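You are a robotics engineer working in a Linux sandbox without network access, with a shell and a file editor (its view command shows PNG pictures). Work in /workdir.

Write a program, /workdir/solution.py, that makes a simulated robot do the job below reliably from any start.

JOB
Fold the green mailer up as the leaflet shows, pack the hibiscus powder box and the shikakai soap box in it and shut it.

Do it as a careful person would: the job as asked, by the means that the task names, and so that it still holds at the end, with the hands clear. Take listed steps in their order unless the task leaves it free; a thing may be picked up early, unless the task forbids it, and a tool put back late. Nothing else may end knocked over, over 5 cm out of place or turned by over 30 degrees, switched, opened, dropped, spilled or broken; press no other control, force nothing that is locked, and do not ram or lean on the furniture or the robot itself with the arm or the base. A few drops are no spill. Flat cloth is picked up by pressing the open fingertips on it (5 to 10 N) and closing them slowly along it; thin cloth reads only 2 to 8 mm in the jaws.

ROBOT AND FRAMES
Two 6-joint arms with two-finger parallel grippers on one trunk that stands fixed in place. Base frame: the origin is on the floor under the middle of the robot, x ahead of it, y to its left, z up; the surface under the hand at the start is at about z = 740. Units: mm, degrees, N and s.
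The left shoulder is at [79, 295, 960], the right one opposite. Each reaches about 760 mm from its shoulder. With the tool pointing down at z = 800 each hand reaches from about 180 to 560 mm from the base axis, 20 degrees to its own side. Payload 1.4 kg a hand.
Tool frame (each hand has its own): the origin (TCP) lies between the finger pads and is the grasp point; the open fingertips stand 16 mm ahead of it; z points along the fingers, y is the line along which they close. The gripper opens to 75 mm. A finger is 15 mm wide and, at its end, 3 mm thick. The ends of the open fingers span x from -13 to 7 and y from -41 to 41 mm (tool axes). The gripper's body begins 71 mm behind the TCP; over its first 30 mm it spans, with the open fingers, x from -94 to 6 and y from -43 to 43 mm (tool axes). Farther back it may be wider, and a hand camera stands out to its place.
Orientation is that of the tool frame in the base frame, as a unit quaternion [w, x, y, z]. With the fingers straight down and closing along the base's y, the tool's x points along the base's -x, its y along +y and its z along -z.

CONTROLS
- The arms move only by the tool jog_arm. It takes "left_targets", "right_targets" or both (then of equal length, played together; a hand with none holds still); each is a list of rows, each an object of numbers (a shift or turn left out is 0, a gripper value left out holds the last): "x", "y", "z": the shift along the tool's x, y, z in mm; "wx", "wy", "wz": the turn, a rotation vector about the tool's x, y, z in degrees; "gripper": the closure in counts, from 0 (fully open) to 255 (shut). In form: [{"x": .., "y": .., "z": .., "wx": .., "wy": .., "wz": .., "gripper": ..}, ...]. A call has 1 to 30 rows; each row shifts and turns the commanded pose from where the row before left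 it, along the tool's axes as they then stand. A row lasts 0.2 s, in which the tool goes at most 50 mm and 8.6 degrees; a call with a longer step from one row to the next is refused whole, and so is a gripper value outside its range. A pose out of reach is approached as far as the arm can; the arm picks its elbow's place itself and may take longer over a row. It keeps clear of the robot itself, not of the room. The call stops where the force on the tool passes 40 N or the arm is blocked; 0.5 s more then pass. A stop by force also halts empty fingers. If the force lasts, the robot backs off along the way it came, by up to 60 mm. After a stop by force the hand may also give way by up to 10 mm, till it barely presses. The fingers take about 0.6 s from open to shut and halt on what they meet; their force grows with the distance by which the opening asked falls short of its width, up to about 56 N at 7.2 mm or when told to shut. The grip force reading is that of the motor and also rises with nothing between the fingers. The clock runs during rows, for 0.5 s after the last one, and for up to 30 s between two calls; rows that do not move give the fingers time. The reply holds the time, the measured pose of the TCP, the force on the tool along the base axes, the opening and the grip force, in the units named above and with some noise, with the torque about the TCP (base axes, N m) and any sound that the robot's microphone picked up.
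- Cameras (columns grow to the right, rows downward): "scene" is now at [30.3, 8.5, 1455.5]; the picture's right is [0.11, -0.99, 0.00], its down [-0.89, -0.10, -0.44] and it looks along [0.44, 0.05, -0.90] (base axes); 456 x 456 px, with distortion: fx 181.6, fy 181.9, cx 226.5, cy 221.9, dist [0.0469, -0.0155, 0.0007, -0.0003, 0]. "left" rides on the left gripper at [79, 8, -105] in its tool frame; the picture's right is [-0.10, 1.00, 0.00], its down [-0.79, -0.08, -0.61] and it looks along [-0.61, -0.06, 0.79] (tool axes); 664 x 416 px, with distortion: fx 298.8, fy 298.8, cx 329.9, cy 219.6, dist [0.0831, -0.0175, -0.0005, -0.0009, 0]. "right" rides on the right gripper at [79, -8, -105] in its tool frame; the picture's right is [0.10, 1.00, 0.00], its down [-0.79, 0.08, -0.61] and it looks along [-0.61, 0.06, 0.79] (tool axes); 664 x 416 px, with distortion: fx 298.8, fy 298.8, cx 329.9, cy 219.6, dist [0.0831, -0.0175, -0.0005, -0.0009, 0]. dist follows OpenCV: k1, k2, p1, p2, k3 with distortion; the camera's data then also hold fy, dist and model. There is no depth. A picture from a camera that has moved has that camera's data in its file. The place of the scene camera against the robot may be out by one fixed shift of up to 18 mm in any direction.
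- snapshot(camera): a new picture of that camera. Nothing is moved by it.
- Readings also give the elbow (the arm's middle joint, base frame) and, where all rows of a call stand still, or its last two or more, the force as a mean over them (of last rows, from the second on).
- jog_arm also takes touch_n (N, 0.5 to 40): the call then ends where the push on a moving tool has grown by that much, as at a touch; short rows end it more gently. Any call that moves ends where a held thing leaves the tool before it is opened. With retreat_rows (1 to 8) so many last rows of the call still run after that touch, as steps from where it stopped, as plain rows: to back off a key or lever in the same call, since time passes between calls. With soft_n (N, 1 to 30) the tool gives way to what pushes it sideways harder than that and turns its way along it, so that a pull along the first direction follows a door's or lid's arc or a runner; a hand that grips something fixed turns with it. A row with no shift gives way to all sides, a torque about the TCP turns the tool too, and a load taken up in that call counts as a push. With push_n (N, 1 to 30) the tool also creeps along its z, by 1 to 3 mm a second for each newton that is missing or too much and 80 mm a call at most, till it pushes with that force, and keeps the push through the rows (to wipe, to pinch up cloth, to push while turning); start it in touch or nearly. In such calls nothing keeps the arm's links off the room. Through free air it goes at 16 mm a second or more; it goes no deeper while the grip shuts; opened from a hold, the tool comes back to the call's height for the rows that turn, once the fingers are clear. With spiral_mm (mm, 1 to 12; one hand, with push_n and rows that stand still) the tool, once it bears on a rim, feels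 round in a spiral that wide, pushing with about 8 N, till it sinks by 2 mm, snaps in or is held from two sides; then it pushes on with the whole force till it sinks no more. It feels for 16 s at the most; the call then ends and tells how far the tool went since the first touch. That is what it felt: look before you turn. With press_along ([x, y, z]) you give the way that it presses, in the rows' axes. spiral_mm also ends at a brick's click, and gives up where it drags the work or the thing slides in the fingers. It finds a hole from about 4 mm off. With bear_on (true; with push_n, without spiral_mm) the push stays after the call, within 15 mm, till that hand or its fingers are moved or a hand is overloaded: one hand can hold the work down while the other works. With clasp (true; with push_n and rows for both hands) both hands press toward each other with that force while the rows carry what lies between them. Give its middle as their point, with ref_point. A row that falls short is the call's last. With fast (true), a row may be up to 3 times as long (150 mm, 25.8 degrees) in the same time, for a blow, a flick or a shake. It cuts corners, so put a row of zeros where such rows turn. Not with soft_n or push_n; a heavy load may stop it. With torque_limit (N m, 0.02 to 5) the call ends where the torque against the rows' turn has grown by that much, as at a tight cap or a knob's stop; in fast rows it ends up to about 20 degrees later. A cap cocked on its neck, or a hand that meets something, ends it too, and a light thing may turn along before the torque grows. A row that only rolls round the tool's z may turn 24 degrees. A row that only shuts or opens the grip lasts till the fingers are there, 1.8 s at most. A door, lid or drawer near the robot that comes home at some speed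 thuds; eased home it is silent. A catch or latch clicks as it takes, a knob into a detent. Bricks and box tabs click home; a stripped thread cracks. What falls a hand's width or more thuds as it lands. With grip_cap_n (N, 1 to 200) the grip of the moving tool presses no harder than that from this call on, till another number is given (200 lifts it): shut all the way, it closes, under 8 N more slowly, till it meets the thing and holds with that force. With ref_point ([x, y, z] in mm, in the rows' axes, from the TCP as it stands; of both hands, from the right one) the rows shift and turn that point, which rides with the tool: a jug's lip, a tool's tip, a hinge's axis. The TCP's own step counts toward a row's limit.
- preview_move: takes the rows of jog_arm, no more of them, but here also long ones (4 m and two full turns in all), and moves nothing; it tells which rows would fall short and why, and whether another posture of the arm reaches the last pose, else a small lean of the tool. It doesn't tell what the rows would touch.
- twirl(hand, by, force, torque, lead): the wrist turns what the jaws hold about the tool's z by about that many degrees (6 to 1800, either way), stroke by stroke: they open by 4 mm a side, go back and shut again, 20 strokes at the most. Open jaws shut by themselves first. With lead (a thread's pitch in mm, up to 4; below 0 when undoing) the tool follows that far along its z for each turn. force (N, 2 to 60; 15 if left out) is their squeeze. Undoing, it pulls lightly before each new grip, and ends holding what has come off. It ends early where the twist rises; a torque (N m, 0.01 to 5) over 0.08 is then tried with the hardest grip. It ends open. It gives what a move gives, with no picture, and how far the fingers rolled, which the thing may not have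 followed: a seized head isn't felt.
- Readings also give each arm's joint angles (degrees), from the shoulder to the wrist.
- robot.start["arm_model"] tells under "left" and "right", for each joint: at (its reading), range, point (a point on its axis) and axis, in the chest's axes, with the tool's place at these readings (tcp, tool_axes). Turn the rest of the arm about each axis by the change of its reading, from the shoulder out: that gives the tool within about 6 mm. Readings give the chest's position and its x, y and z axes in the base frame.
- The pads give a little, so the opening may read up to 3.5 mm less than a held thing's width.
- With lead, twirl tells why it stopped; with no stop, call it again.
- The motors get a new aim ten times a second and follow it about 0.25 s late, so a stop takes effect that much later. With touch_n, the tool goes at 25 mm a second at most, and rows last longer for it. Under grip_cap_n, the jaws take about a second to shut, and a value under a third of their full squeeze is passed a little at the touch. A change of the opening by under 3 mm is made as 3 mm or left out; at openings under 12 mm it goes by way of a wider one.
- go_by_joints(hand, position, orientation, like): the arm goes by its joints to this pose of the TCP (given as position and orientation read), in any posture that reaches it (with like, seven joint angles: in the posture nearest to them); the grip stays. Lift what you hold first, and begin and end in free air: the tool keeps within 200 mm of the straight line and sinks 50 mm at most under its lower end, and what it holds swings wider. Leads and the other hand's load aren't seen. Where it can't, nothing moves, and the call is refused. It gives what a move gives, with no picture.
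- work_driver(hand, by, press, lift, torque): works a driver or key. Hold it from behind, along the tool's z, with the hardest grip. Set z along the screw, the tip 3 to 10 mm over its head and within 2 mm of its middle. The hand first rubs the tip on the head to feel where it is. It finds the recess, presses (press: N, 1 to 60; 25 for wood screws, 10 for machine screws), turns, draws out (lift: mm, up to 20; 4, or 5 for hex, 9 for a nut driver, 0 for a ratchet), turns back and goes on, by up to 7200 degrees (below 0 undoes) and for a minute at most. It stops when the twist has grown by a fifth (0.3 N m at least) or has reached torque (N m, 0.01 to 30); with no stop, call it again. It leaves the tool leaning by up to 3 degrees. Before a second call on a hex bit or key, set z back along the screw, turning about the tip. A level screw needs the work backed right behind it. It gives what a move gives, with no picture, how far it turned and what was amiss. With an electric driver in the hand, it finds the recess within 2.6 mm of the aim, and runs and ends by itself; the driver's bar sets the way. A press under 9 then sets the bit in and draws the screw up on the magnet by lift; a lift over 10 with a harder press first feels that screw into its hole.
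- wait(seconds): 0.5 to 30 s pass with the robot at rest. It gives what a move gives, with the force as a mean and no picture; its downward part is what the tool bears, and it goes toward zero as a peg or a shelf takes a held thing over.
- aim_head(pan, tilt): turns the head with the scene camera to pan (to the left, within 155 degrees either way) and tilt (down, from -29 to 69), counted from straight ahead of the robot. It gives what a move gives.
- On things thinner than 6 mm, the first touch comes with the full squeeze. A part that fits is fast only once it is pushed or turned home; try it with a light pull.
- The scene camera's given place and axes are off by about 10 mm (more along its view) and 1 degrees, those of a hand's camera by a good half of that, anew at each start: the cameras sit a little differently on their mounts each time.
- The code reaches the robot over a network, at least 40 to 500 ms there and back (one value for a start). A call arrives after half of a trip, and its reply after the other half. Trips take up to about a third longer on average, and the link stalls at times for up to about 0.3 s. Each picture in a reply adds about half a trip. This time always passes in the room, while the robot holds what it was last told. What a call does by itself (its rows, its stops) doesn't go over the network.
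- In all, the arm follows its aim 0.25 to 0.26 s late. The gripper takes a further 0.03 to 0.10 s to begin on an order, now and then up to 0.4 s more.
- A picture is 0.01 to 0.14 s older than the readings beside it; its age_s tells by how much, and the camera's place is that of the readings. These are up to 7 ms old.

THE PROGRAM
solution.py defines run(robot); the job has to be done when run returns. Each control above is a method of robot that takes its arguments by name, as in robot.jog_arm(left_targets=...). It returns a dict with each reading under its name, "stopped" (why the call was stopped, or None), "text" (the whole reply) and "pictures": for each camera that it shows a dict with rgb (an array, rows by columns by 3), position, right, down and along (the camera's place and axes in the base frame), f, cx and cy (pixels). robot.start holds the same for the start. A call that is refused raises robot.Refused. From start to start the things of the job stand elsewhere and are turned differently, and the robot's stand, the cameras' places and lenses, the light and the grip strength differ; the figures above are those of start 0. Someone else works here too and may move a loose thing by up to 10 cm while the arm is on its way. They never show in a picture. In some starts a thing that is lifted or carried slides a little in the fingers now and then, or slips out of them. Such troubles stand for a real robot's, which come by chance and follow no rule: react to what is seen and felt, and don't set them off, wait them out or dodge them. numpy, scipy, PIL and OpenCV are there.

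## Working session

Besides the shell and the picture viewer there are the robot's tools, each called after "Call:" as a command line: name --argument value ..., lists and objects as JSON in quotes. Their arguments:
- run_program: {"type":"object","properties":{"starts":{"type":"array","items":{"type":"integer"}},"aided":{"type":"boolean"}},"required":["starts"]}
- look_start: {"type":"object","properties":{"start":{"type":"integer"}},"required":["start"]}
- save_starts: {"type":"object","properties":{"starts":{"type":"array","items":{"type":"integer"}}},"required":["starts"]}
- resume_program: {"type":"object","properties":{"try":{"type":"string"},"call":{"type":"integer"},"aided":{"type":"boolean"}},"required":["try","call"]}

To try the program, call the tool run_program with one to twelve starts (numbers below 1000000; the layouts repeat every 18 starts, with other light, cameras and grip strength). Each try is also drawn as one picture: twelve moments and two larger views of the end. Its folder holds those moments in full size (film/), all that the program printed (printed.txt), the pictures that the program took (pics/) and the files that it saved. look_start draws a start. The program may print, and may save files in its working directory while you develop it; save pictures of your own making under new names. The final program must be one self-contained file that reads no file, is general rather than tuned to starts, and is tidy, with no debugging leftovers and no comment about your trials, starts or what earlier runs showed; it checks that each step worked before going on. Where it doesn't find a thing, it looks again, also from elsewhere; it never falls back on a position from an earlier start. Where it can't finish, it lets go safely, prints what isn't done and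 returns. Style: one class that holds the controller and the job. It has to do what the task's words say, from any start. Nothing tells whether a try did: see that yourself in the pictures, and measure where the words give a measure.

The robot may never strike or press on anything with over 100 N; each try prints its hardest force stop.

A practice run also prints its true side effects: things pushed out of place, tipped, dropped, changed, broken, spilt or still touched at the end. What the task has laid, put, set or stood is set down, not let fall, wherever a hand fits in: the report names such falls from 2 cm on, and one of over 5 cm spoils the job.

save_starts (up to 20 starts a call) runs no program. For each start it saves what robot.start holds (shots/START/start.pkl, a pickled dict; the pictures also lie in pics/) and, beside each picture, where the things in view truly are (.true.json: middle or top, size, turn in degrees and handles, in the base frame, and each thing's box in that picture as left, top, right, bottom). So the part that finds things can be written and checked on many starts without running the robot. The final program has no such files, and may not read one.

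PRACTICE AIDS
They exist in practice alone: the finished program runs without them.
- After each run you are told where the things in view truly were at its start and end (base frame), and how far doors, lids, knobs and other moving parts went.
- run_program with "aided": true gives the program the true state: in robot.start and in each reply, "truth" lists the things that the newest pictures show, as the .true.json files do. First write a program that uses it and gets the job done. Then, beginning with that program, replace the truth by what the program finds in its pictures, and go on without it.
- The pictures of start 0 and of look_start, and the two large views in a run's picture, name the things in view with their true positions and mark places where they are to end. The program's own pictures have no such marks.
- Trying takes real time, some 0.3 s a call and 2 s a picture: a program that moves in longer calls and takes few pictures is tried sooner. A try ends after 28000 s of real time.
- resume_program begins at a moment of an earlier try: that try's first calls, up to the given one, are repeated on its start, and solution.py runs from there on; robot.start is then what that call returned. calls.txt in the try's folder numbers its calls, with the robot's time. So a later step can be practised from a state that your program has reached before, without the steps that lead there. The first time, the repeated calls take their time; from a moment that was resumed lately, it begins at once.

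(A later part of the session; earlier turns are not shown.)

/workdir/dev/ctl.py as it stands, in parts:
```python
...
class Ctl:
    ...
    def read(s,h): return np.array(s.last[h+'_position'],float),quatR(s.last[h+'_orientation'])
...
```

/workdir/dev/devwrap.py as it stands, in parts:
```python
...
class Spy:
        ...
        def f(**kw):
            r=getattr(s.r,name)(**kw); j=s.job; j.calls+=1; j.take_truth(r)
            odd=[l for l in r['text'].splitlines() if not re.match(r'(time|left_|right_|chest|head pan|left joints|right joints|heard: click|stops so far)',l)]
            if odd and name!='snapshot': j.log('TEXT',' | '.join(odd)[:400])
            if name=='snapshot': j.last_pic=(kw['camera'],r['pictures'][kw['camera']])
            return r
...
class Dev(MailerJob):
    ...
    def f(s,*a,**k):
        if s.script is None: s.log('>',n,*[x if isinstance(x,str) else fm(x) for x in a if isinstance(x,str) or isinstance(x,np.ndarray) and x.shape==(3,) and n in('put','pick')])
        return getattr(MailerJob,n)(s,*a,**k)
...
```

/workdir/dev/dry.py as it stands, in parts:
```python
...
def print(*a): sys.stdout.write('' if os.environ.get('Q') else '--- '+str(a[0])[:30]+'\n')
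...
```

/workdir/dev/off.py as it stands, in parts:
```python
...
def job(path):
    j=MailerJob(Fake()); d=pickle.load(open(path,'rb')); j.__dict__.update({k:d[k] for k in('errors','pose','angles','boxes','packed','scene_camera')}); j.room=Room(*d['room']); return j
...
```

```bash
cd /workdir; cat dev/off.py; cat src/c_control.py
```

```text
"""offline job object from a saved state"""
import glob,pickle,time,sys
exec(''.join(open(f).read() for f in sorted(glob.glob('/workdir/src/[a-f]_*.py'))))
np.set_printoptions(precision=1,suppress=True,linewidth=220)
class Fake:
    class Refused(Exception): pass
    def __init__(s):
        s.start={'text':'','stopped':None}
        for h in SIDE:
            c=forward(h,REST); s.start.update({h+'_position':c.tcp,h+'_orientation':np.roll(Rotation.from_matrix(c.tool).as_quat(),1),h+'_opening':0,h+'_gripper_force':0})
def job(path):
    j=MailerJob(Fake()); d=pickle.load(open(path,'rb')); j.__dict__.update({k:d[k] for k in('errors','pose','angles','boxes','packed','scene_camera')}); j.room=Room(*d['room']); return j
def explain(j,script,pose,rigid=ARM_BALLS,thr=8):
    poses=np.array([pose],float); yaw,centre=on_table(poses); resting={h:j.balls(h,REST[None],0) for h in SIDE}; arms=dict(resting); worst={}
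    for i,m in enumerate(script):
        if m.tcp is None: arms[m.hand]=resting[m.hand]; continue
        q,margin,cmd=j.postures(m,poses); chain=forward(m.hand,q)._replace(tcp=centre+yaw@m.tcp,tool=yaw@m.tool); balls=arms[m.hand]=arm_balls(chain,m.opening)
        own=(balls[:,:rigid]-centre[:,None])@yaw; card=panel_cuboids(panel_frames(m.angles))
        apart=norm(balls[:,:BULKY_BALLS,None]-arms[OTHER[m.hand]][:,None,:BULKY_BALLS])-RADII[:BULKY_BALLS]-RADII[:BULKY_BALLS,None]
        jn=np.minimum(q-LIMITS[:,0],LIMITS[:,1]-q)[0].argmin()+1
        v={f'joint{jn}':margin[0],'cmd':joint_margin(cmd)[0]+5,'room':j.room_gap(balls,RADII)[0],'trunk':(cuboid_gap(balls,TRUNK)-RADII).min(),'card':(cuboid_gap(own,card)-RADII[:rigid]).min(),'table':(own[...,2]-RADII[:rigid]).min(),'arms':min(apart[:,:ARM_BALLS].min(),apart[...,:ARM_BALLS].min()),'cardlee':j.card_leeway(m.angles,poses)[0]}
        if m.place[2]<6: v['support']=on_map(j.room.support,centre+yaw@m.place)[0]
        for k,a in v.items():
            if a<worst.get(k,(thr*(1 if k[0]=='j' or k in('cmd','cardlee') else 3),))[0]: worst[k]=(round(a),i,m.hand[0],m.place.round().astype(int).tolist())
    return worst


# ---------------------------------------------------------------------------------- control

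# A waypoint in the mailer's frame: the tool's point (tool frame) is to be at place and to put force
# and torque (N mm) on what it touches; opening sets the jaws; folds is how the card then stands.
Way = namedtuple('Way', 'place tool force point opening torque folds',
                 defaults=(np.zeros(3), TIP, None, np.zeros(3), {}))
# The same without the mirror, as a rehearsal notes it; without a tcp the hand goes to rest.
Moment = namedtuple('Moment', 'hand tcp tool place force torque opening angles', defaults=[None] * 7)
Variant = namedtuple('Variant', 'flip worker action box', defaults=[None])
Stage = namedtuple('Stage', 'title done folds variants')

REST = np.array([5, -24, 110, 78, 90, 0.0])                # joint angles of an arm that is drawn in
RESTING_HAND = {hand: [(chain.tool, chain.tcp + chain.tool @ centre, np.array(half)) for centre, half in (
    ((-35, 0, -22), (42, 20, 38)), ((4, 0, -130), (102, 46, 70)))]
    for hand, chain in ((hand, forward(hand, REST)) for hand in SIDE)}
TALLEST_THING = TABLE + 280
WALL_FITTINGS = 22                                        # frames and sills may stand out of a wall so far
POSE_STEP = np.array([20, 20, 7.5])
POSES = np.mgrid[220:641:20, -360:281:20, -180:180:7.5].transpose(1, 2, 3, 0)
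AMPLE, HOPELESS = 14.0, -6.0                              # leeway, in degrees or in steps of 2 mm
GRABS = np.array([(194, 0), (-194, 0), (105, 186), (-105, 186), (0, 257), (0, 30),
                  (116, 88), (-116, 88), (116, -88), (-116, -88)], float)
PAD_CENTRE = np.array([0, 0, 10.0])
PACKING_LEAN, BOX_LEANS = 31, (0, 16, 31, 45, -16)
LID_HINGE = np.array([0, 57, 64.4])
NOWHERE = np.full(MAP_POINTS.shape[:2], -100.0)          # an empty zone
EAR_IN, STANDING, TUCKED = 81, 80, 66                     # degrees of an ear, a side and the lid
ATTEMPTS = 8
SIDE_SHAPES = [(90, 82, 98)] + [(outer, top, inner) for outer in range(4, 70, 8)
                                for top, inner in ((0, 12), (15, 25), (28, 48), (39, 70), (50, 65))]


class Setback(Exception):
    """A step did not go as it should."""


def at_poses(field, poses):
    """Interpolates a field that is given on POSES."""
    index = (poses - POSES[0, 0, 0]) / POSE_STEP
    index[..., :2] = np.clip(index[..., :2], 0, np.array(field.shape[:2]) - 1)
    return map_coordinates(field, np.moveaxis(index, -1, 0), order=1, mode='grid-wrap')


def pose_gap(poses, other):
    """How far poses are from another one; a degree counts as 2.5 mm."""
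    return np.hypot(norm((poses - other)[..., :2]), 2.5 * wrap((poses - other)[..., 2]))


def nearness(poses, others):
    return sum(np.exp(-np.square(pose_gap(poses, other) / 35)) for other in others)


def intrusion(zone, name, poses):
    """How far a box at each pose reaches into a zone."""
    outline = np.array([(x, y, 0) for x, y in product((-0.5, 0, 0.5), repeat=2)]) * BOXES[name]
    return on_map(zone, placed(outline, poses)).max(-1)


def dragged(poses, grabs, pulls):
    """Where the flat blank gets to when a fingertip on it at grabs is drawn by pulls (base frame)."""
    def rotated(yaw, v):
        c, s = cos_sin(yaw)
        return np.stack([c * v[..., 0] - s * v[..., 1], s * v[..., 0] + c * v[..., 1]], -1)

    yaw, lever = poses[..., 2], grabs - [0, 65]
    for _ in range(5):
        arm = rotated(yaw, lever)
        moment = arm[..., 0] * pulls[..., 1] - arm[..., 1] * pulls[..., 0]
        yaw = yaw + np.degrees(0.138 * moment / (17000 + norm(lever)**2))
    finger = poses[..., :2] + rotated(poses[..., 2], grabs)
    return np.concatenate([finger + 0.9 * pulls - rotated(yaw, grabs), yaw[..., None]], -1), finger


def blend(a, b, share):
    return a @ from_vector(share * to_vector(a.T @ b))


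def heading(direction):
    return np.degrees(np.arctan2(direction[1], direction[0]))


def leaning(lean, toward=0):
    """Fingers down, but pointing lean degrees toward a heading; the camera trails."""
    return spin(Z, toward) @ spin(Y, -lean) @ DOWN


def along_side(angle, lean):
    """Fingers pointing inward along a side wall that stands at an angle, leaning toward the lid."""
    return spin(Y, 90 - angle) @ leaning(lean, 90)


def low_corner(tool, y=0):
    """The lower corner of a fingertip that is y from the middle, in the tool frame."""
    return TIP + [-5.5 * np.sign(round(tool[2, 0], 2)), y, 0]


def astride(name, angles, at, azimuth, tilt=0, off=0, **more):
    """Fingers on either face of a panel, come in from an azimuth of the flat blank."""
    out = spin(Z, azimuth) @ X
    across = np.cross(out, Z)
    tool = panel_frames(angles)[name][0] @ spin(across, tilt) @ pointing(-out, across)
    return Way(on_card(name, angles, *at, off), tool, folds=angles, **more)


def side_angles(outer, top, inner):
    return {'outerR': outer, 'topR': top, 'innerR': inner}


def sided(action, flip):
    """An action on one side of the mailer, done by the hand of that side."""
    return Variant(flip, 'right' if flip > 0 else 'left', action)


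class MailerJob:
    """Drives the robot through the job.

    Steps are written for the mailer's right side, with one hand as the worker and the other as its
    helper; flip = -1 mirrors them. While script is a list they are only rehearsed into it.
    """

    def __init__(self, robot):
        self.robot, self.reading = robot, robot.start
        self.random = np.random.default_rng(0)
        self.errors = {hand: ERROR_MEAN for hand in SIDE}
        self.aim = {hand: self.measured(hand) for hand in SIDE}
        self.bias = {hand: np.zeros(3) for hand in SIDE}
        self.jaws = {hand: FULL_OPENING for hand in SIDE}
        self.goal = {}
        self.holding = set()
        self.loose_grip = False                           # the jaws only wedge the card, so they may seem empty
        self.load = {hand: None for hand in SIDE}
        self.clicks = 0
        self.flip, self.worker, self.script = 1, 'right', None
        self.pose, self.angles = None, {name: 0.0 for name in FOLDS}
        self.moving, self.clicked = (), set()
        self.boxes, self.packed, self.stuck = {}, set(), set()
        self.failed_at, self.snags = [], []               # poses of the mailer where a stage or a pull failed
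        self.room, self.scene_camera, self.wood, self.later_zones = None, None, {}, {}

    # ------------------------------------------------------------------------ readings, frames

    def call(self, control, **arguments):
        try:
            self.reading = getattr(self.robot, control)(**arguments)
        except self.robot.Refused as refusal:
            raise Setback(f'{control} was refused: {refusal}') from None
        self.clicks += sum(line.count('click') for line in self.reading['text'].splitlines()
                           if line.startswith('heard'))
        short = max((float(amount) for amounts in re.findall(r'short by ([\d.]+) mm and ([\d.]+)', self.reading['text'])
                     for amount in amounts), default=0)
        if self.reading['stopped'] or short > 5:
            self.aim.update({hand: self.measured(hand) for hand in SIDE
                             if self.reading['stopped'] or hand + '_targets' in arguments})
            raise Setback(self.reading['stopped'] or 'a move fell short')

    def measured(self, hand):
        w, x, y, z = self.reading[hand + '_orientation']
        return np.array(self.reading[hand + '_position'], float), Rotation.from_quat([x, y, z, w]).as_matrix()

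    def joints(self, hand):
        return inverse(hand, *self.measured(hand))[0]

    def opening(self, hand, rehearsed):
        return self.reading[hand + '_opening'] if self.script is None else rehearsed

    def require(self, condition, trouble):
        if self.script is None and not condition:
            raise Setback(trouble)

    def whim(self):
        """A random merit that grows with a stage's failures, so that a bad choice is not made again and again."""
        return 2 * len(self.failed_at) * self.random.random()

    @property
    def helper(self):
        return OTHER[self.worker]

    def mirrored(self, angles):
        """Folds as the steps see them, and back."""
        swap = {'R': 'L', 'L': 'R'} if self.flip < 0 else {}
        return {name[:-1] + swap.get(name[-1], name[-1]): angle for name, angle in angles.items()}

    def fold(self, name):
        return self.mirrored(self.angles)[name]

    def expect(self, folds):
        self.angles = {**self.angles, **self.mirrored(folds)}

    def moment(self, hand, way):
        across = np.array([self.flip, 1, 1])
        return Moment(hand, (way.place - way.tool @ way.point) * across,
                      way.tool * across[:, None] * [1, self.flip, 1], way.place * across,
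                      way.force * across, way.torque * across * self.flip, self.jaws[hand], self.angles)

    def from_base(self, place, tool):
        """A place and an orientation of the base frame as the steps see them."""
        yaw, centre = on_table(self.pose)
        across = np.array([self.flip, 1, 1])
        return (place - centre) @ yaw * across, yaw.T @ tool * across[:, None] * [1, self.flip, 1]

    def reached(self, hand):
        """Where the working point of the hand's last waypoint really is."""
        if self.script is not None:
            return self.goal[hand].place
        tcp, tool = self.from_base(*true_pose(hand, self.errors[hand], self.joints(hand)))
        return tcp + tool @ self.goal[hand].point

    # --------------------------------------------------------------------------------- moving

    def postures(self, moment, poses):
        """Joint readings for a moment, their margin, and the command that also gives its force.

        The joints are springs, so a force is a deflection.
        """
        yaw, centre = on_table(poses)
        q, margin = readings_for(moment.hand, self.errors[moment.hand], centre + yaw @ moment.tcp,
                                 yaw @ moment.tool)
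        chain = forward(moment.hand, q)
        load = joint_torques(chain, chain.tcp + yaw @ (moment.place - moment.tcp), yaw @ moment.force,
                             yaw @ moment.torque)
        return q, margin, q + np.degrees(load / STIFFNESS)

    def joints_for(self, hand, way):
        _, margin, command = self.postures(self.moment(hand, way), self.pose)
        self.require(margin > HOPELESS, 'a pose is out of reach')
        return np.clip(command, LIMITS[:, 0] + 1, LIMITS[:, 1] - 1)

    def note(self, hand, way):
        self.goal[hand] = way
        self.expect(way.folds)
        if way.opening is not None:
            self.jaws[hand] = float(np.clip(way.opening, 0, FULL_OPENING))
            if way.opening > 12:
                self.holding.discard(hand)
        if self.script is not None:
            self.script.append(self.moment(hand, way))

    def play(self, hand, rows, cap=None):
        """Sends rows of (TCP, orientation, opening or None), given as the readings would be."""
        options, targets, aims, sources = {} if cap is None else {'grip_cap_n': cap}, [], [self.aim[hand]], []
        for source, (tcp, tool, opening) in enumerate(rows):
            shift, turn = tcp - aims[-1][0], to_vector(aims[-1][1].T @ tool)
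            count = int(max(norm(shift) / 48, norm(turn) / 8.4)) + 1
            for _ in range(count):
                last_tcp, last_tool = aims[-1]
                step = np.r_[shift @ last_tool, turn] / count
                targets.append(dict(zip(('x', 'y', 'z', 'wx', 'wy', 'wz'), step.tolist())))
                if opening is not None:
                    targets[-1]['gripper'] = round(255 * (1 - opening / FULL_OPENING))
                aims.append((last_tcp + shift / count, last_tool @ from_vector(turn / count)))
                sources.append(source)
        for first in range(0, len(targets), 30):
            try:
                self.call('jog_arm', **{hand + '_targets': targets[first:first + 30]}, **options)
            except Setback as setback:
                lost = re.search(r'row (\d+).*held thing', str(setback))
                if not (lost and self.loose_grip):
                    raise
                return self.play(hand, rows[sources[first + int(lost[1]) - 1]:], cap)
            self.aim[hand] = aims[min(first + 30, len(targets))]

    def rows_to(self, hand, start, way, step, turn):
        chain = forward(hand, self.joints_for(hand, way))
        shift = chain.tcp + self.bias[hand] - start[0]
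        count = max(1, int(np.ceil(max(norm(shift) / step, norm(to_vector(start[1].T @ chain.tool)) / turn))))
        opening = None if way.opening is None else self.jaws[hand]
        return [(start[0] + shift * share, blend(start[1], chain.tool, share), opening)
                for share in np.arange(1, count + 1) / count]

    def move(self, hand, *ways, step=30, turn=8, cap=None):
        """Straight through waypoints, at most step (mm) and turn (degrees) a row."""
        rows = []
        for way in ways:
            self.note(hand, way)
            if self.script is None:
                rows += self.rows_to(hand, rows[-1] if rows else self.aim[hand], way, step, turn)
        self.play(hand, rows, cap)

    def grip(self, hand, opening, rows=3, cap=200):
        self.move(hand, *[self.goal[hand]._replace(opening=opening)] * rows, cap=cap)

    def settle(self, hand, tolerance=0.8, tries=3):
        """In free air: takes out what friction and weight leave between command and hand."""
        for _ in range(tries):
            miss = self.goal[hand].place - self.reached(hand)
            if norm(miss) < tolerance:
                break
            self.require(norm(miss) < 35, 'the hand is held up by something')
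            self.bias[hand] = self.bias[hand] + 0.9 * spin(Z, self.pose[2]) @ (miss * [self.flip, 1, 1])
            self.move(hand, self.goal[hand])

    def dwell(self, seconds):
        if self.script is None:
            for left in range(seconds, 0, -30):
                self.call('wait', seconds=min(left, 30))

    def balls(self, hand, q, opening):
        tcp, tool = true_pose(hand, self.errors[hand], q)
        return arm_balls(forward(hand, q)._replace(tcp=tcp, tool=tool), opening)

    def room_gap(self, balls, radii):
        things = np.hypot(np.maximum(on_map(self.room.things, balls), 0), np.maximum(balls[..., 2] - TALLEST_THING, 0))
        walls = on_map(self.room.bounds, balls) - np.interp(balls[..., 2] - TABLE, [60, 140], [0, WALL_FITTINGS])
        return (np.minimum(things, walls) - radii).min(-1)

    def clearance(self, hand, q, opening, without=()):
        """The room that an arm and its load have at joint readings q (one a row).

        without may name boxes, the 'mailer' and the 'table'.
        """
        balls, radii = self.balls(hand, q, opening), RADII
        if self.load[hand] is not None:
            tcp, tool = true_pose(hand, self.errors[hand], q)
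            balls = np.concatenate([balls, tcp[:, None] + self.load[hand] @ np.swapaxes(tool, 1, 2)], 1)
            radii = np.r_[RADII, np.full(len(self.load[hand]), 10)]
        solids = [(spin(Z, pose[2]), np.r_[pose[:2], TABLE + BOXES[name][2] / 2], BOXES[name] / 2)
                  for name, pose in self.boxes.items() if name not in {*without, *self.packed}]
        if 'mailer' not in without:
            solids += panel_cuboids(placed_frames(self.pose, self.angles))
        other = self.balls(OTHER[hand], self.joints(OTHER[hand]), self.jaws[OTHER[hand]])
        gap = cuboid_gap(balls, solids + TRUNK)
        gap = np.minimum(gap, (cdist(balls.reshape(-1, 3), other) - RADII).min(1).reshape(gap.shape) - 15)
        if 'table' not in without:
            gap = np.minimum(gap, balls[..., 2] - TABLE)
        return np.minimum((gap - radii).min(1), self.room_gap(balls, radii))

    def detours(self, hand, ends):
        """Postures to fly by: the ends drawn back, raised and set upright, and some high ones."""
        tcps, tools = [], []
        for q in ends:
            chain = forward(hand, q)
            upright = np.degrees(np.arccos(np.clip(-chain.tool[2, 2], -1, 1))) * unit(np.cross(chain.tool[:, 2], -Z))
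            inward = unit((ARM_BASE[hand] - chain.tcp) * [1, 1, 0])
            for back, up, near, share in ((45, 0, 0, 0), (100, 0, 0, 0), (0, 50, 0, 0), (0, 120, 0, 0),
                                          (40, 70, 0, 0.3), (0, 130, 50, 0.5), (0, 60, 70, 0),
                                          (0, 200, 30, 0.5), (0, 200, 110, 0.8)):
                tcps.append(chain.tcp - back * chain.tool[:, 2] + up * Z + near * inward)
                tools.append(from_vector(share * upright) @ chain.tool)
        q, margin = inverse(hand, np.array(tcps), np.array(tools))
        spread = self.random.uniform([-20, -10, 70, 20, 60, -100], [60, 45, 130, 80, 120, 100], (24, 6))
        return np.r_[q[margin > 2], spread, [REST]]

    def route(self, hand, start, end, opening):
        """Joint readings along a path that keeps clear of everything, and the room at each."""
        nodes = np.r_[[start, end], self.detours(hand, (start, end))]
        gaps = self.clearance(hand, nodes, opening)
        keep = (gaps > min(15, *gaps[:2]) - 1) | (np.arange(len(nodes)) < 2)
        nodes, gaps = nodes[keep], gaps[keep]
        balls = self.balls(hand, nodes, opening)[:, ::3]
        length = np.maximum(norm(balls[:, None] - balls).max(-1), 2 * abs(nodes[:, None] - nodes).max(-1))
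        cost, legs = length + 40, {}
        while True:
            before, path = dijkstra(cost, indices=0, return_predecessors=True)[1], [1]
            while path[0] != 0:
                path.insert(0, before[path[0]])
            unseen = [leg for leg in zip(path, path[1:]) if leg not in legs]
            if not unseen:
                break
            for a, b in unseen:
                q = np.linspace(nodes[a], nodes[b], int(length[a, b] / 14) + 2)[1:]
                gap = self.clearance(hand, q, opening)
                away = norm(self.balls(hand, q, opening)[:, None, ::3] - balls[:2]).max(-1)
                wanted = np.minimum(32, (gaps[:2] - 3 + 0.25 * away).min(1))
                legs[a, b] = q, gap
                cost[a, b] += np.sum(np.square(np.maximum(wanted - gap, 0)) + 500 * (gap < min(3, *gaps[:2]) - 3))
        legs = [legs[leg] for leg in zip(path, path[1:])]
        least = min(3, *gaps[:2]) - 6 - 2 * min(len(self.failed_at), 3)
        self.require(min(gap.min() for _, gap in legs) > least, 'there is no free way for the arm')
        return legs

    def travel(self, hand, end, opening=None):
        """Flies to a posture, the slower the less room there is."""
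        other = OTHER[hand]
        between = cdist(self.balls(hand, end, FULL_OPENING), self.balls(other, self.joints(other), FULL_OPENING))
        if other not in self.holding and (between - RADII - RADII[:, None]).min() < 40:
            self.rest(other)
        start = inverse(hand, *self.aim[hand])[0]
        width = max(self.reading[hand + '_opening'], opening or 0)
        rows, last = [], self.aim[hand]
        for postures, gaps in self.route(hand, start, end, width):
            fine = np.linspace(start, postures[-1], 4 * len(postures) + 1)[1:]
            chain, start = forward(hand, fine), postures[-1]
            for i, (tcp, tool, gap) in enumerate(zip(chain.tcp, chain.tool, np.repeat(gaps, 4))):
                pace = np.clip(gap / 50, 0.4, 1)
                if i == len(fine) - 1 or norm(tcp - last[0]) > 40 * pace or norm(to_vector(last[1].T @ tool)) > 6.3 * pace + 0.4:
                    rows.append((tcp, tool, None))
                    last = tcp, tool
            if gaps[-1] < 60:
                rows.append(rows[-1])
        if opening is not None:
            rows[len(rows) // 3] = rows[len(rows) // 3][:2] + (opening,)
            self.jaws[hand] = opening
        self.bias[hand] = np.zeros(3)
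        self.play(hand, rows, cap=200 if self.load[hand] is None else None)

    def fly(self, hand, way):
        self.note(hand, way)
        if self.script is None:
            self.travel(hand, self.joints_for(hand, way), None if way.opening is None else self.jaws[hand])

    def rest(self, *hands):
        for hand in hands:
            if self.script is not None:
                self.script.append(Moment(hand))
            elif abs(inverse(hand, *self.aim[hand])[0] - REST).max() > 1:
                self.travel(hand, REST, 0)

    def approach(self, hand, hover, *near):
        """Flies to hover, makes sure that the mailer is still there, and comes to rest nearer by."""
        self.fly(hand, hover)
        if self.script is None and not self.holding:
            self.require(not self.mailer_moved(), 'the mailer was moved')
        if near:
            self.move(hand, *near)
            self.settle(hand)

    def lift_off(self, hand, height):
        place, tool = self.reached(hand), self.goal[hand].tool
        self.move(hand, Way(place + 5 * Z, tool), Way(place + height * Z, tool))
        self.holding.discard(hand)

    def pinch(self, hand, way, cap=200):
        self.move(hand, way._replace(opening=0), way, way, way, step=6, cap=cap)
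        self.holding.add(hand)
        self.check_card(hand)

    def check_card(self, hand):
        self.require(1.0 < self.opening(hand, CARD) < 12, 'the card is not in the jaws')

    def withdraw(self, hand):
        """Lets go of whatever the hand has and draws it out, along its fingers if it can."""
        q = self.joints(hand)
        self.holding.discard(hand)
        tcp, tool = self.measured(hand)
        opening = self.reading[hand + '_opening']
        if self.load[hand] is None and (self.drawn_in(hand) or self.clearance(hand, q[None], opening)[0] > 15):
            return
        self.load[hand] = None
        self.jaws[hand] = min(max(opening + 12, 30), FULL_OPENING) if opening > 1 else 0
        rows = [(self.aim[hand][0] + (tcp - self.aim[hand][0]) * share, blend(self.aim[hand][1], tool, share), None)
                for share in (0.25, 0.5, 0.75, 1)] + [(tcp, tool, self.jaws[hand])] * 3
        directions = unit([-tool[:, 2], Z * 0.4 - tool[:, 2], Z - tool[:, 2], Z])
        postures, margin = inverse(hand, tcp + 60 * directions, np.array([tool] * 4))
        merit = np.minimum(self.clearance(hand, postures, self.jaws[hand]), 25) + 5 * np.minimum(margin, 0)
        direction = directions[np.argmax(merit - 3 * np.arange(4))]
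        self.play(hand, rows + [(tcp + direction * d, tool, None) for d in range(10, 61, 10)], cap=200)

    def recover(self):
        """Brings both hands clear and gives the arms a known command again."""
        self.loose_grip = False
        for attempt, hand in product(range(5), sorted(SIDE, key=lambda hand: hand in self.holding)):
            with suppress(Setback):
                if attempt < 3:
                    self.withdraw(hand)
                self.rest(hand)
        for hand in SIDE:
            with suppress(Setback):
                self.anchor(hand)

    def drawn_in(self, hand):
        return abs(self.joints(hand) - REST).max() < 20

    def anchor(self, hand):
        if self.drawn_in(hand):
            chain = forward(hand, REST)
            self.call('go_by_joints', hand=hand, position=chain.tcp.tolist(),
                      orientation=np.roll(Rotation.from_matrix(chain.tool).as_quat(), 1).tolist())
            self.aim[hand] = chain.tcp, chain.tool
```

```bash
cd /workdir; cat > /tmp/mem.py <<'EOF'
import tracemalloc,resource,sys
src=open('/workdir/dev/pl.py').read()
pre,post=src.split("j=job(sys.argv[1])")
exec(pre)
print('rss after import',resource.getrusage(0).ru_maxrss//1024)
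peaks={}
stack=[]
def wrapf(name,f):
    def g(*a,**k):
        cur,pk=tracemalloc.get_traced_memory()
        for s in stack: s[1]=max(s[1],pk)
        tracemalloc.reset_peak(); stack.append([cur,cur])
        try: return f(*a,**k)
        finally:
            c,p=stack.pop(); p=max(p,tracemalloc.get_traced_memory()[1]); peaks[name]=max(peaks.get(name,0),p-c)
            for s in stack: s[1]=max(s[1],p)
    return g
for n in 'leeway card_leeway tolls course zone crowding blocking plan_drag parking_places packing_cost box_leeway discomfort foresee prepare draw_box park'.split():
    setattr(MailerJob,n,wrapf(n,getattr(MailerJob,n)))
tracemalloc.start()
exec("j=job(sys.argv[1])"+post)
print({k:v>>20 for k,v in peaks.items()}); print('rss',resource.getrusage(0).ru_maxrss//1024)
EOF
python3 /tmp/mem.py runs/107_start308/state_40.pkl; cat src/d_looking.py
```

```text
rss after import 114
put shik l 600,260,-120; pull; pull; pull; 
  front wall is  392,45,-189 lee 10 in -15; carry 400,80,-172; 
  lid is not lif 395,87,-173 lee 14 in -40; put hibi l 500,320,-20; carry 300,60,-112; carry 360,60,-82; 
  back wall is n 366,65,-85 lee 12 in -25; carry 420,-20,-82; 
  right ears are 420,-16,-82 lee 14 in -83; carry 460,-20,-90; 
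  left ears are  471,-22,-90 lee 14 in -18; carry 420,40,-90; 
  right side is  415,45,-90 lee 14 in -18; carry 480,-100,-82; 
  left side is n 476,-100,-82 lee 11 in -30; carry 440,-60,-98; 
  hibiscus powde 439,-64,-97 lee 14 in -208; 
  shikakai soap  439,-64,-97 lee 14 in -208; 105s
{'leeway': 72, 'card_leeway': 551, 'discomfort': 155, 'zone': 3, 'foresee': 24, 'crowding': 21, 'tolls': 551, 'course': 1, 'parking_places': 3, 'box_leeway': 8, 'packing_cost': 8, 'park': 8, 'plan_drag': 65, 'prepare': 554, 'blocking': 80}
rss 720

    # -------------------------------------------------------------------------------- looking

    def view(self, camera):
        picture = self.robot.snapshot(camera=camera)['pictures'][camera]
        arms = [self.balls(hand, self.joints(hand), self.reading[hand + '_opening']) for hand in SIDE]
        if camera == 'scene':
            given = nearest_rotation(np.transpose([picture[key] for key in ('right', 'down', 'along')]))
            axes, place = self.scene_camera or (given, np.array(picture['position'], float))
        else:
            axes, place = camera_pose(camera, self.errors[camera], self.joints(camera))
        view = make_view(picture, axes, place, arms, self.wood[camera] if self.scene_camera else guess_wood(picture))
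        self.wood[camera] = view.wood
        return view

    def viewpoints(self, hand, points, heights, opening, screens=None):
        """Free postures from which the hand's camera sees the points; screens are panels that may hide them.

        Gives the postures, the cameras' axes and places, and the share of the points in sight.
        """
        count, middle = 4000, points.mean(0)
        leans = self.random.uniform([-40, -45, 0], [40, 10, 0], (count, 3))
        tools = from_vector(leans) @ spin(Z, self.random.uniform(-120, 120, count)) @ DOWN
        tcps = self.random.uniform([-260, -260, heights[0]], [160, 260, heights[1]], (count, 3))
        q, margin = readings_for(hand, self.errors[hand], tcps + np.r_[middle[:2], TABLE], tools)
        q = q[margin > 10]
        axes, places = camera_pose(hand, self.errors[hand], q)
        local = (points - places[:, None]) @ axes
        right, down = np.moveaxis(local[..., :2] / np.maximum(local[..., 2:], 1), -1, 0)
        free = (down < -0.2) | (abs(right) > 0.1 + opening / 250 + 0.8 * (down + 0.2))
        free &= (abs(right) < 0.95) & (down > -0.64) & (down < 0.55) & (local[..., 2] > 130)
        if screens:
            free &= np.transpose([first_panel(point, places - point, screens) < 0 for point in points])
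        share = np.mean(free, 1)**(3 if screens else 1)
        best = np.argsort(-share)[:250]
        best = best[self.clearance(hand, q[best], opening) > 28]
        self.require(len(best) > 0, 'there is no place to look from')
        return q[best], axes[best], places[best], share[best]

    def close_view(self, hand, points, earlier=(), heights=(90, 300), screens=None):
        """A picture of the points from near by, from another side than the earlier views.

        The lid is not looked at edge on, as its cut edge has the colour of the table. Once it is
        down it is looked at from behind, for only then does its free edge stand out against the table.
        """
        q, _, places, share = self.viewpoints(hand, points, heights, 0, screens)
        sight = places - points.mean(0)
        merit = share / np.sqrt(norm(sight)) * np.minimum(1, unit(sight)[:, 2] / 0.7)
        rotation, origin = placed_frames(self.pose, self.angles)['lid']
        merit *= np.minimum(1, 0.6 + 2 * abs(unit(places - rotation @ (190 * Y) - origin) @ rotation[:, 2]))
        if self.angles['lid'] > TUCKED:
            merit *= np.exp(8 * np.minimum(unit(sight) @ spin(Z, self.pose[2])[:, 1], 0.4))
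        for view in earlier:
            merit *= np.minimum(1, 0.3 + norm(unit(sight) - unit(view.place - points.mean(0))))
        merit *= 1 - 0.001 * abs(q - self.joints(hand)).max(1)
        self.travel(hand, q[np.argmax(merit)], 0)
        return self.view(hand)

    def card_points(self):
        return placed(card_samples(self.angles), self.pose)

    def roughly(self, scene, reach=120, turn=40):
        """The mailer's fit as the scene camera shows it."""
        starts = self.pose, search_pose([scene], self.pose, self.angles, reach, turn)
        return max((fit_mailer([scene], [(0.1, 0.01)], start, self.angles, {}, (3, 2, 2)) for start in starts),
                   key=lambda fit: fit.share)

    def mailer_moved(self):
        scene = self.view('scene')
        stayed = fit_mailer([scene], [(0.1, 0.01)], self.pose, self.angles, {}, (2, 2))
        if stayed.share > 0.6:
            return False
        found = self.roughly(scene)
        return pose_gap(found.pose, self.pose) > 15 and found.share > stayed.share + 0.15

    @staticmethod
    def loose_folds(angles):
        """The folds that are not shut in by a standing side."""
        return [name for name in FOLDS if name[:-1] not in ('top', 'inner', 'back ear', 'front ear')
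                or angles['outer' + name[-1]] < STANDING]

    def read_folds(self, views, pose):
        """Fits the mailer to the views, trying each fold that is being worked on through its whole range."""
        doubts = [(1, 0.2)] * len(views)

        def fitted(pose, angles, reaches):
            spreads = {name: 4 for name in self.loose_folds(angles) if angles[name] != 0}
            return fit_mailer(views, doubts, pose, angles, spreads, reaches)

        fit = fitted(pose, self.angles, (9, 5, 3))
        angles = fit.angles
        for side in 'RL':
            if 'outer' + side in self.moving and angles['outer' + side] > 10:
                angles = scan_folds(fit.views, fit.pose, angles, ['outer' + side, 'top' + side, 'inner' + side], SIDE_SHAPES)
        for name in [name for name in self.loose_folds(angles) if name in self.moving]:
            least = -12 if 'ear' in name or 'wing' in name else 0
            angles = scan_folds(fit.views, fit.pose, angles, [name], np.arange(least, 125, 4.0)[:, None])
        return fitted(fit.pose, angles, (5, 3, 2))

    def look(self, *hands):
        """Measures the mailer's pose and folds with the cameras of free hands."""
        if self.script is not None:
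            return
        hands, views = (hands or tuple(SIDE)) * 2, []
        for attempt in range(3):
            for hand in hands[:2]:
                views.append(self.close_view(hand, self.card_points(), views))
            starts = [self.pose, search_pose(views[-2:], self.pose, self.angles, 40, 16)]
            if pose_gap(*starts) < 6:
                starts.pop()
            fit = max((self.read_folds(views[-3:], start) for start in starts), key=lambda fit: fit.share)
            if fit.share > 0.62 - 0.1 * attempt:
                self.pose, self.angles = fit.pose, fit.angles
                return
            if not self.holding:
                self.rest(*SIDE)
                self.pose = self.roughly(self.view('scene'), 160, 70).pose
        raise Setback('the mailer cannot be made out')

    def on_the_table(self, point):
        return self.room is None or on_map(self.room.support, point) > -30

    def in_mailer(self, point):
        return np.all(abs((point - on_table(self.pose)[1]) @ spin(Z, self.pose[2]))[:2] < [72, 38])

    def spot_boxes(self, scene):
        """Notes where the scene camera shows the boxes that were not yet packed."""
        for name in sorted(set(BOXES) - self.packed):
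            found = find_box(scene, name, self.on_the_table)
            if found and len(self.clicked) == 2 and self.in_mailer(on_table(found[0])[1]):
                self.packed.add(name)
            elif found and found[1] < 5:
                self.boxes[name] = found[0]

    def glance(self):
        """A quick look from above at the mailer and the boxes."""
        scene = self.view('scene')
        self.pose = self.roughly(scene).pose
        self.spot_boxes(scene)

    def locate_box(self, name):
        """Measures a box's pose with a hand's camera, searching for it if it is not where it was."""
        views, screens = [], placed_frames(self.pose, self.angles)
        for attempt, searching in enumerate((False, False, False, True, True, False, False)):
            if attempt or name not in self.boxes:
                self.rest(*SIDE)
                self.spot_boxes(self.view('scene'))
                self.require(name not in self.packed, f'the {name} already lies in the mailer')
            if searching or name not in self.boxes:
                hand, heights = list(SIDE)[attempt % 2], (200, 320)
                points = MAP_POINTS[::12, ::12][self.room.support[::12, ::12] > 0]
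                points = points[norm(points - ARM_BASE[hand]) < 750]
            else:
                hand, heights = 'left' if self.boxes[name][1] > 0 else 'right', (70, 240)
                hand = OTHER[hand] if attempt in (2, 6) and abs(self.boxes[name][1]) < 250 else hand
                points = box_corners(name, self.boxes[name])
                points += 0.3 * (points - points.mean(0)) * [1, 1, 0]
            views.append(self.close_view(hand, points, views, heights, screens))
            found = find_box(views[-1], name, self.on_the_table)
            if found and found[1] < (8 if searching or name not in self.boxes else 2.5):
                self.boxes[name] = found[0]
                if found[1] < 2.5:
                    return
        if name in self.boxes:
            self.slide_aside(6 * np.maximum(300 - norm((POSES - self.boxes[name])[..., :2]), 0))
        raise Setback(f'the {name} cannot be found')

    def survey(self):
        """Finds the blank, the boxes and the free room from above, with the arms drawn in."""
        for hand in SIDE:
            chain = forward(hand, np.linspace(self.joints(hand), REST, 16))
            self.play(hand, [(tcp, tool, FULL_OPENING) for tcp, tool in zip(chain.tcp, chain.tool)])
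        for pan, tilt in ((0, 60), (-30, 55), (30, 55)):
            self.call('aim_head', pan=pan, tilt=tilt)
            scene = self.view('scene')
            self.pose = np.array([390.0, -100, 0])
            fit = self.roughly(scene, 220, 180)
            if fit.share > 0.3:
                self.pose = fit.pose
                self.spot_boxes(scene)
                self.room = map_room(scene, [], self.pose, self.boxes.values())
                return scene
        raise Setback('the flat mailer is not in sight')

    def sight_blank(self, hand, count, taken):
        """Pictures of the flat blank and the fingertips from postures that differ much."""
        q, axes, places, share = self.viewpoints(hand, self.card_points(), (55, 130), FULL_OPENING)
        tips = CAMERA_AXES[hand].T @ (FINGER_END * [[1, 1, 1], [1, -1, 1]] - CAMERA_PLACE[hand]).T
        sight = np.swapaxes(axes @ tips, 1, 2)
        behind = places[:, None] + sight * (TABLE - places[:, None, 2:]) / np.minimum(sight[..., 2:], -1)
        card = depth_inside(panel_at((MAP_POINTS - on_table(self.pose)[1]) @ spin(Z, self.pose[2])) >= 0)
        on_card = np.mean(on_map(card, behind) > 35, 1)
        weights, chosen = np.array([2, 2, 1, 1, 1, 0.6]), []
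        for i in range(count):
            apart = cdist(q * weights, np.array([REST, *taken, *chosen]) * weights).min(1)
            chosen.append(q[np.argmax(apart * np.minimum(share, 0.6)**2 * (1 + on_card * (10 if taken else i % 2 * 3)))])
        sightings, fingertips = [], []
        for posture in sorted(chosen, key=lambda posture: posture[5]):
            self.travel(hand, posture, FULL_OPENING)
            view = self.view(hand)
            starts = (search_turn(view, self.pose), self.pose), (view, search_pose([view], self.pose, {}, 60, 12))
            fit = max((fit_mailer([seen], [(12, 3)], pose, self.angles, {}, (20, 12, 6, 4, 3, 2))
                       for seen, pose in starts), key=lambda fit: fit.share)
            fingertips += [(hand, view, *tip) for tip in find_fingertips(view, hand)]
            if fit.share > 0.6 and len(fit.edges[0].panel) > 50:
                sightings.append((hand, self.joints(hand), view, fit.edges[0]))
        self.rest(hand)
        return sightings, fingertips

    def calibrate(self):
        """Learns how arms and cameras differ from their readings, with the flat blank as the pattern."""
        sightings, fingertips = [], []
        for _ in range(4):
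            scene = self.view('scene')
            before = self.roughly(scene).pose
            for hand in SIDE:
                taken = [q for seen_by, q, _, _ in sightings if seen_by == hand]
                if len(taken) < 6 or sum(tip[0] == hand for tip in fingertips) < 3:
                    more, tips = self.sight_blank(hand, max(8 - len(taken), 4), taken)
                    sightings, fingertips = sightings + more, fingertips + tips
            scene = self.view('scene')
            after = self.roughly(scene).pose
            if pose_gap(after, before) > 6:
                self.pose, sightings = after, []
                continue
            for _ in range(2):
                pose, errors, misfits = solve_arm_errors(self.errors, self.pose, sightings, fingertips)
                sightings = [sighting for sighting, misfit in zip(sightings, misfits) if misfit < 1.5]
                if len(sightings) == len(misfits):
                    break
            if all(sum(s[0] == hand for s in sightings) >= 6 and sum(t[0] == hand for t in fingertips) >= 3
                   for hand in SIDE):
                self.pose, self.errors = pose, errors
                self.align_scene(scene, after, sightings)
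                return
        raise Setback('the cameras could not be calibrated')

    def align_scene(self, scene, apparent, sightings):
        """Corrects the scene camera so that it agrees with the hands, and maps the room again."""
        for doubt in ((0.1, 0.01), (10, 0.7)):
            fit = fit_mailer([scene], [doubt], apparent, self.angles, {}, (3, 2, 2))
            turn, apparent = spin(Z, self.pose[2] - fit.pose[2]), self.pose
            place = turn @ (fit.views[0].place - on_table(fit.pose)[1]) + on_table(self.pose)[1]
            scene = scene._replace(axes=turn @ fit.views[0].axes, place=place)
        self.scene_camera = scene.axes, scene.place
        self.spot_boxes(scene)
        views = [view._replace(**dict(zip(('axes', 'place'), camera_pose(hand, self.errors[hand], q))))
                 for hand, q, view, _ in sightings]
        self.room = map_room(scene, views, self.pose, self.boxes.values())
```

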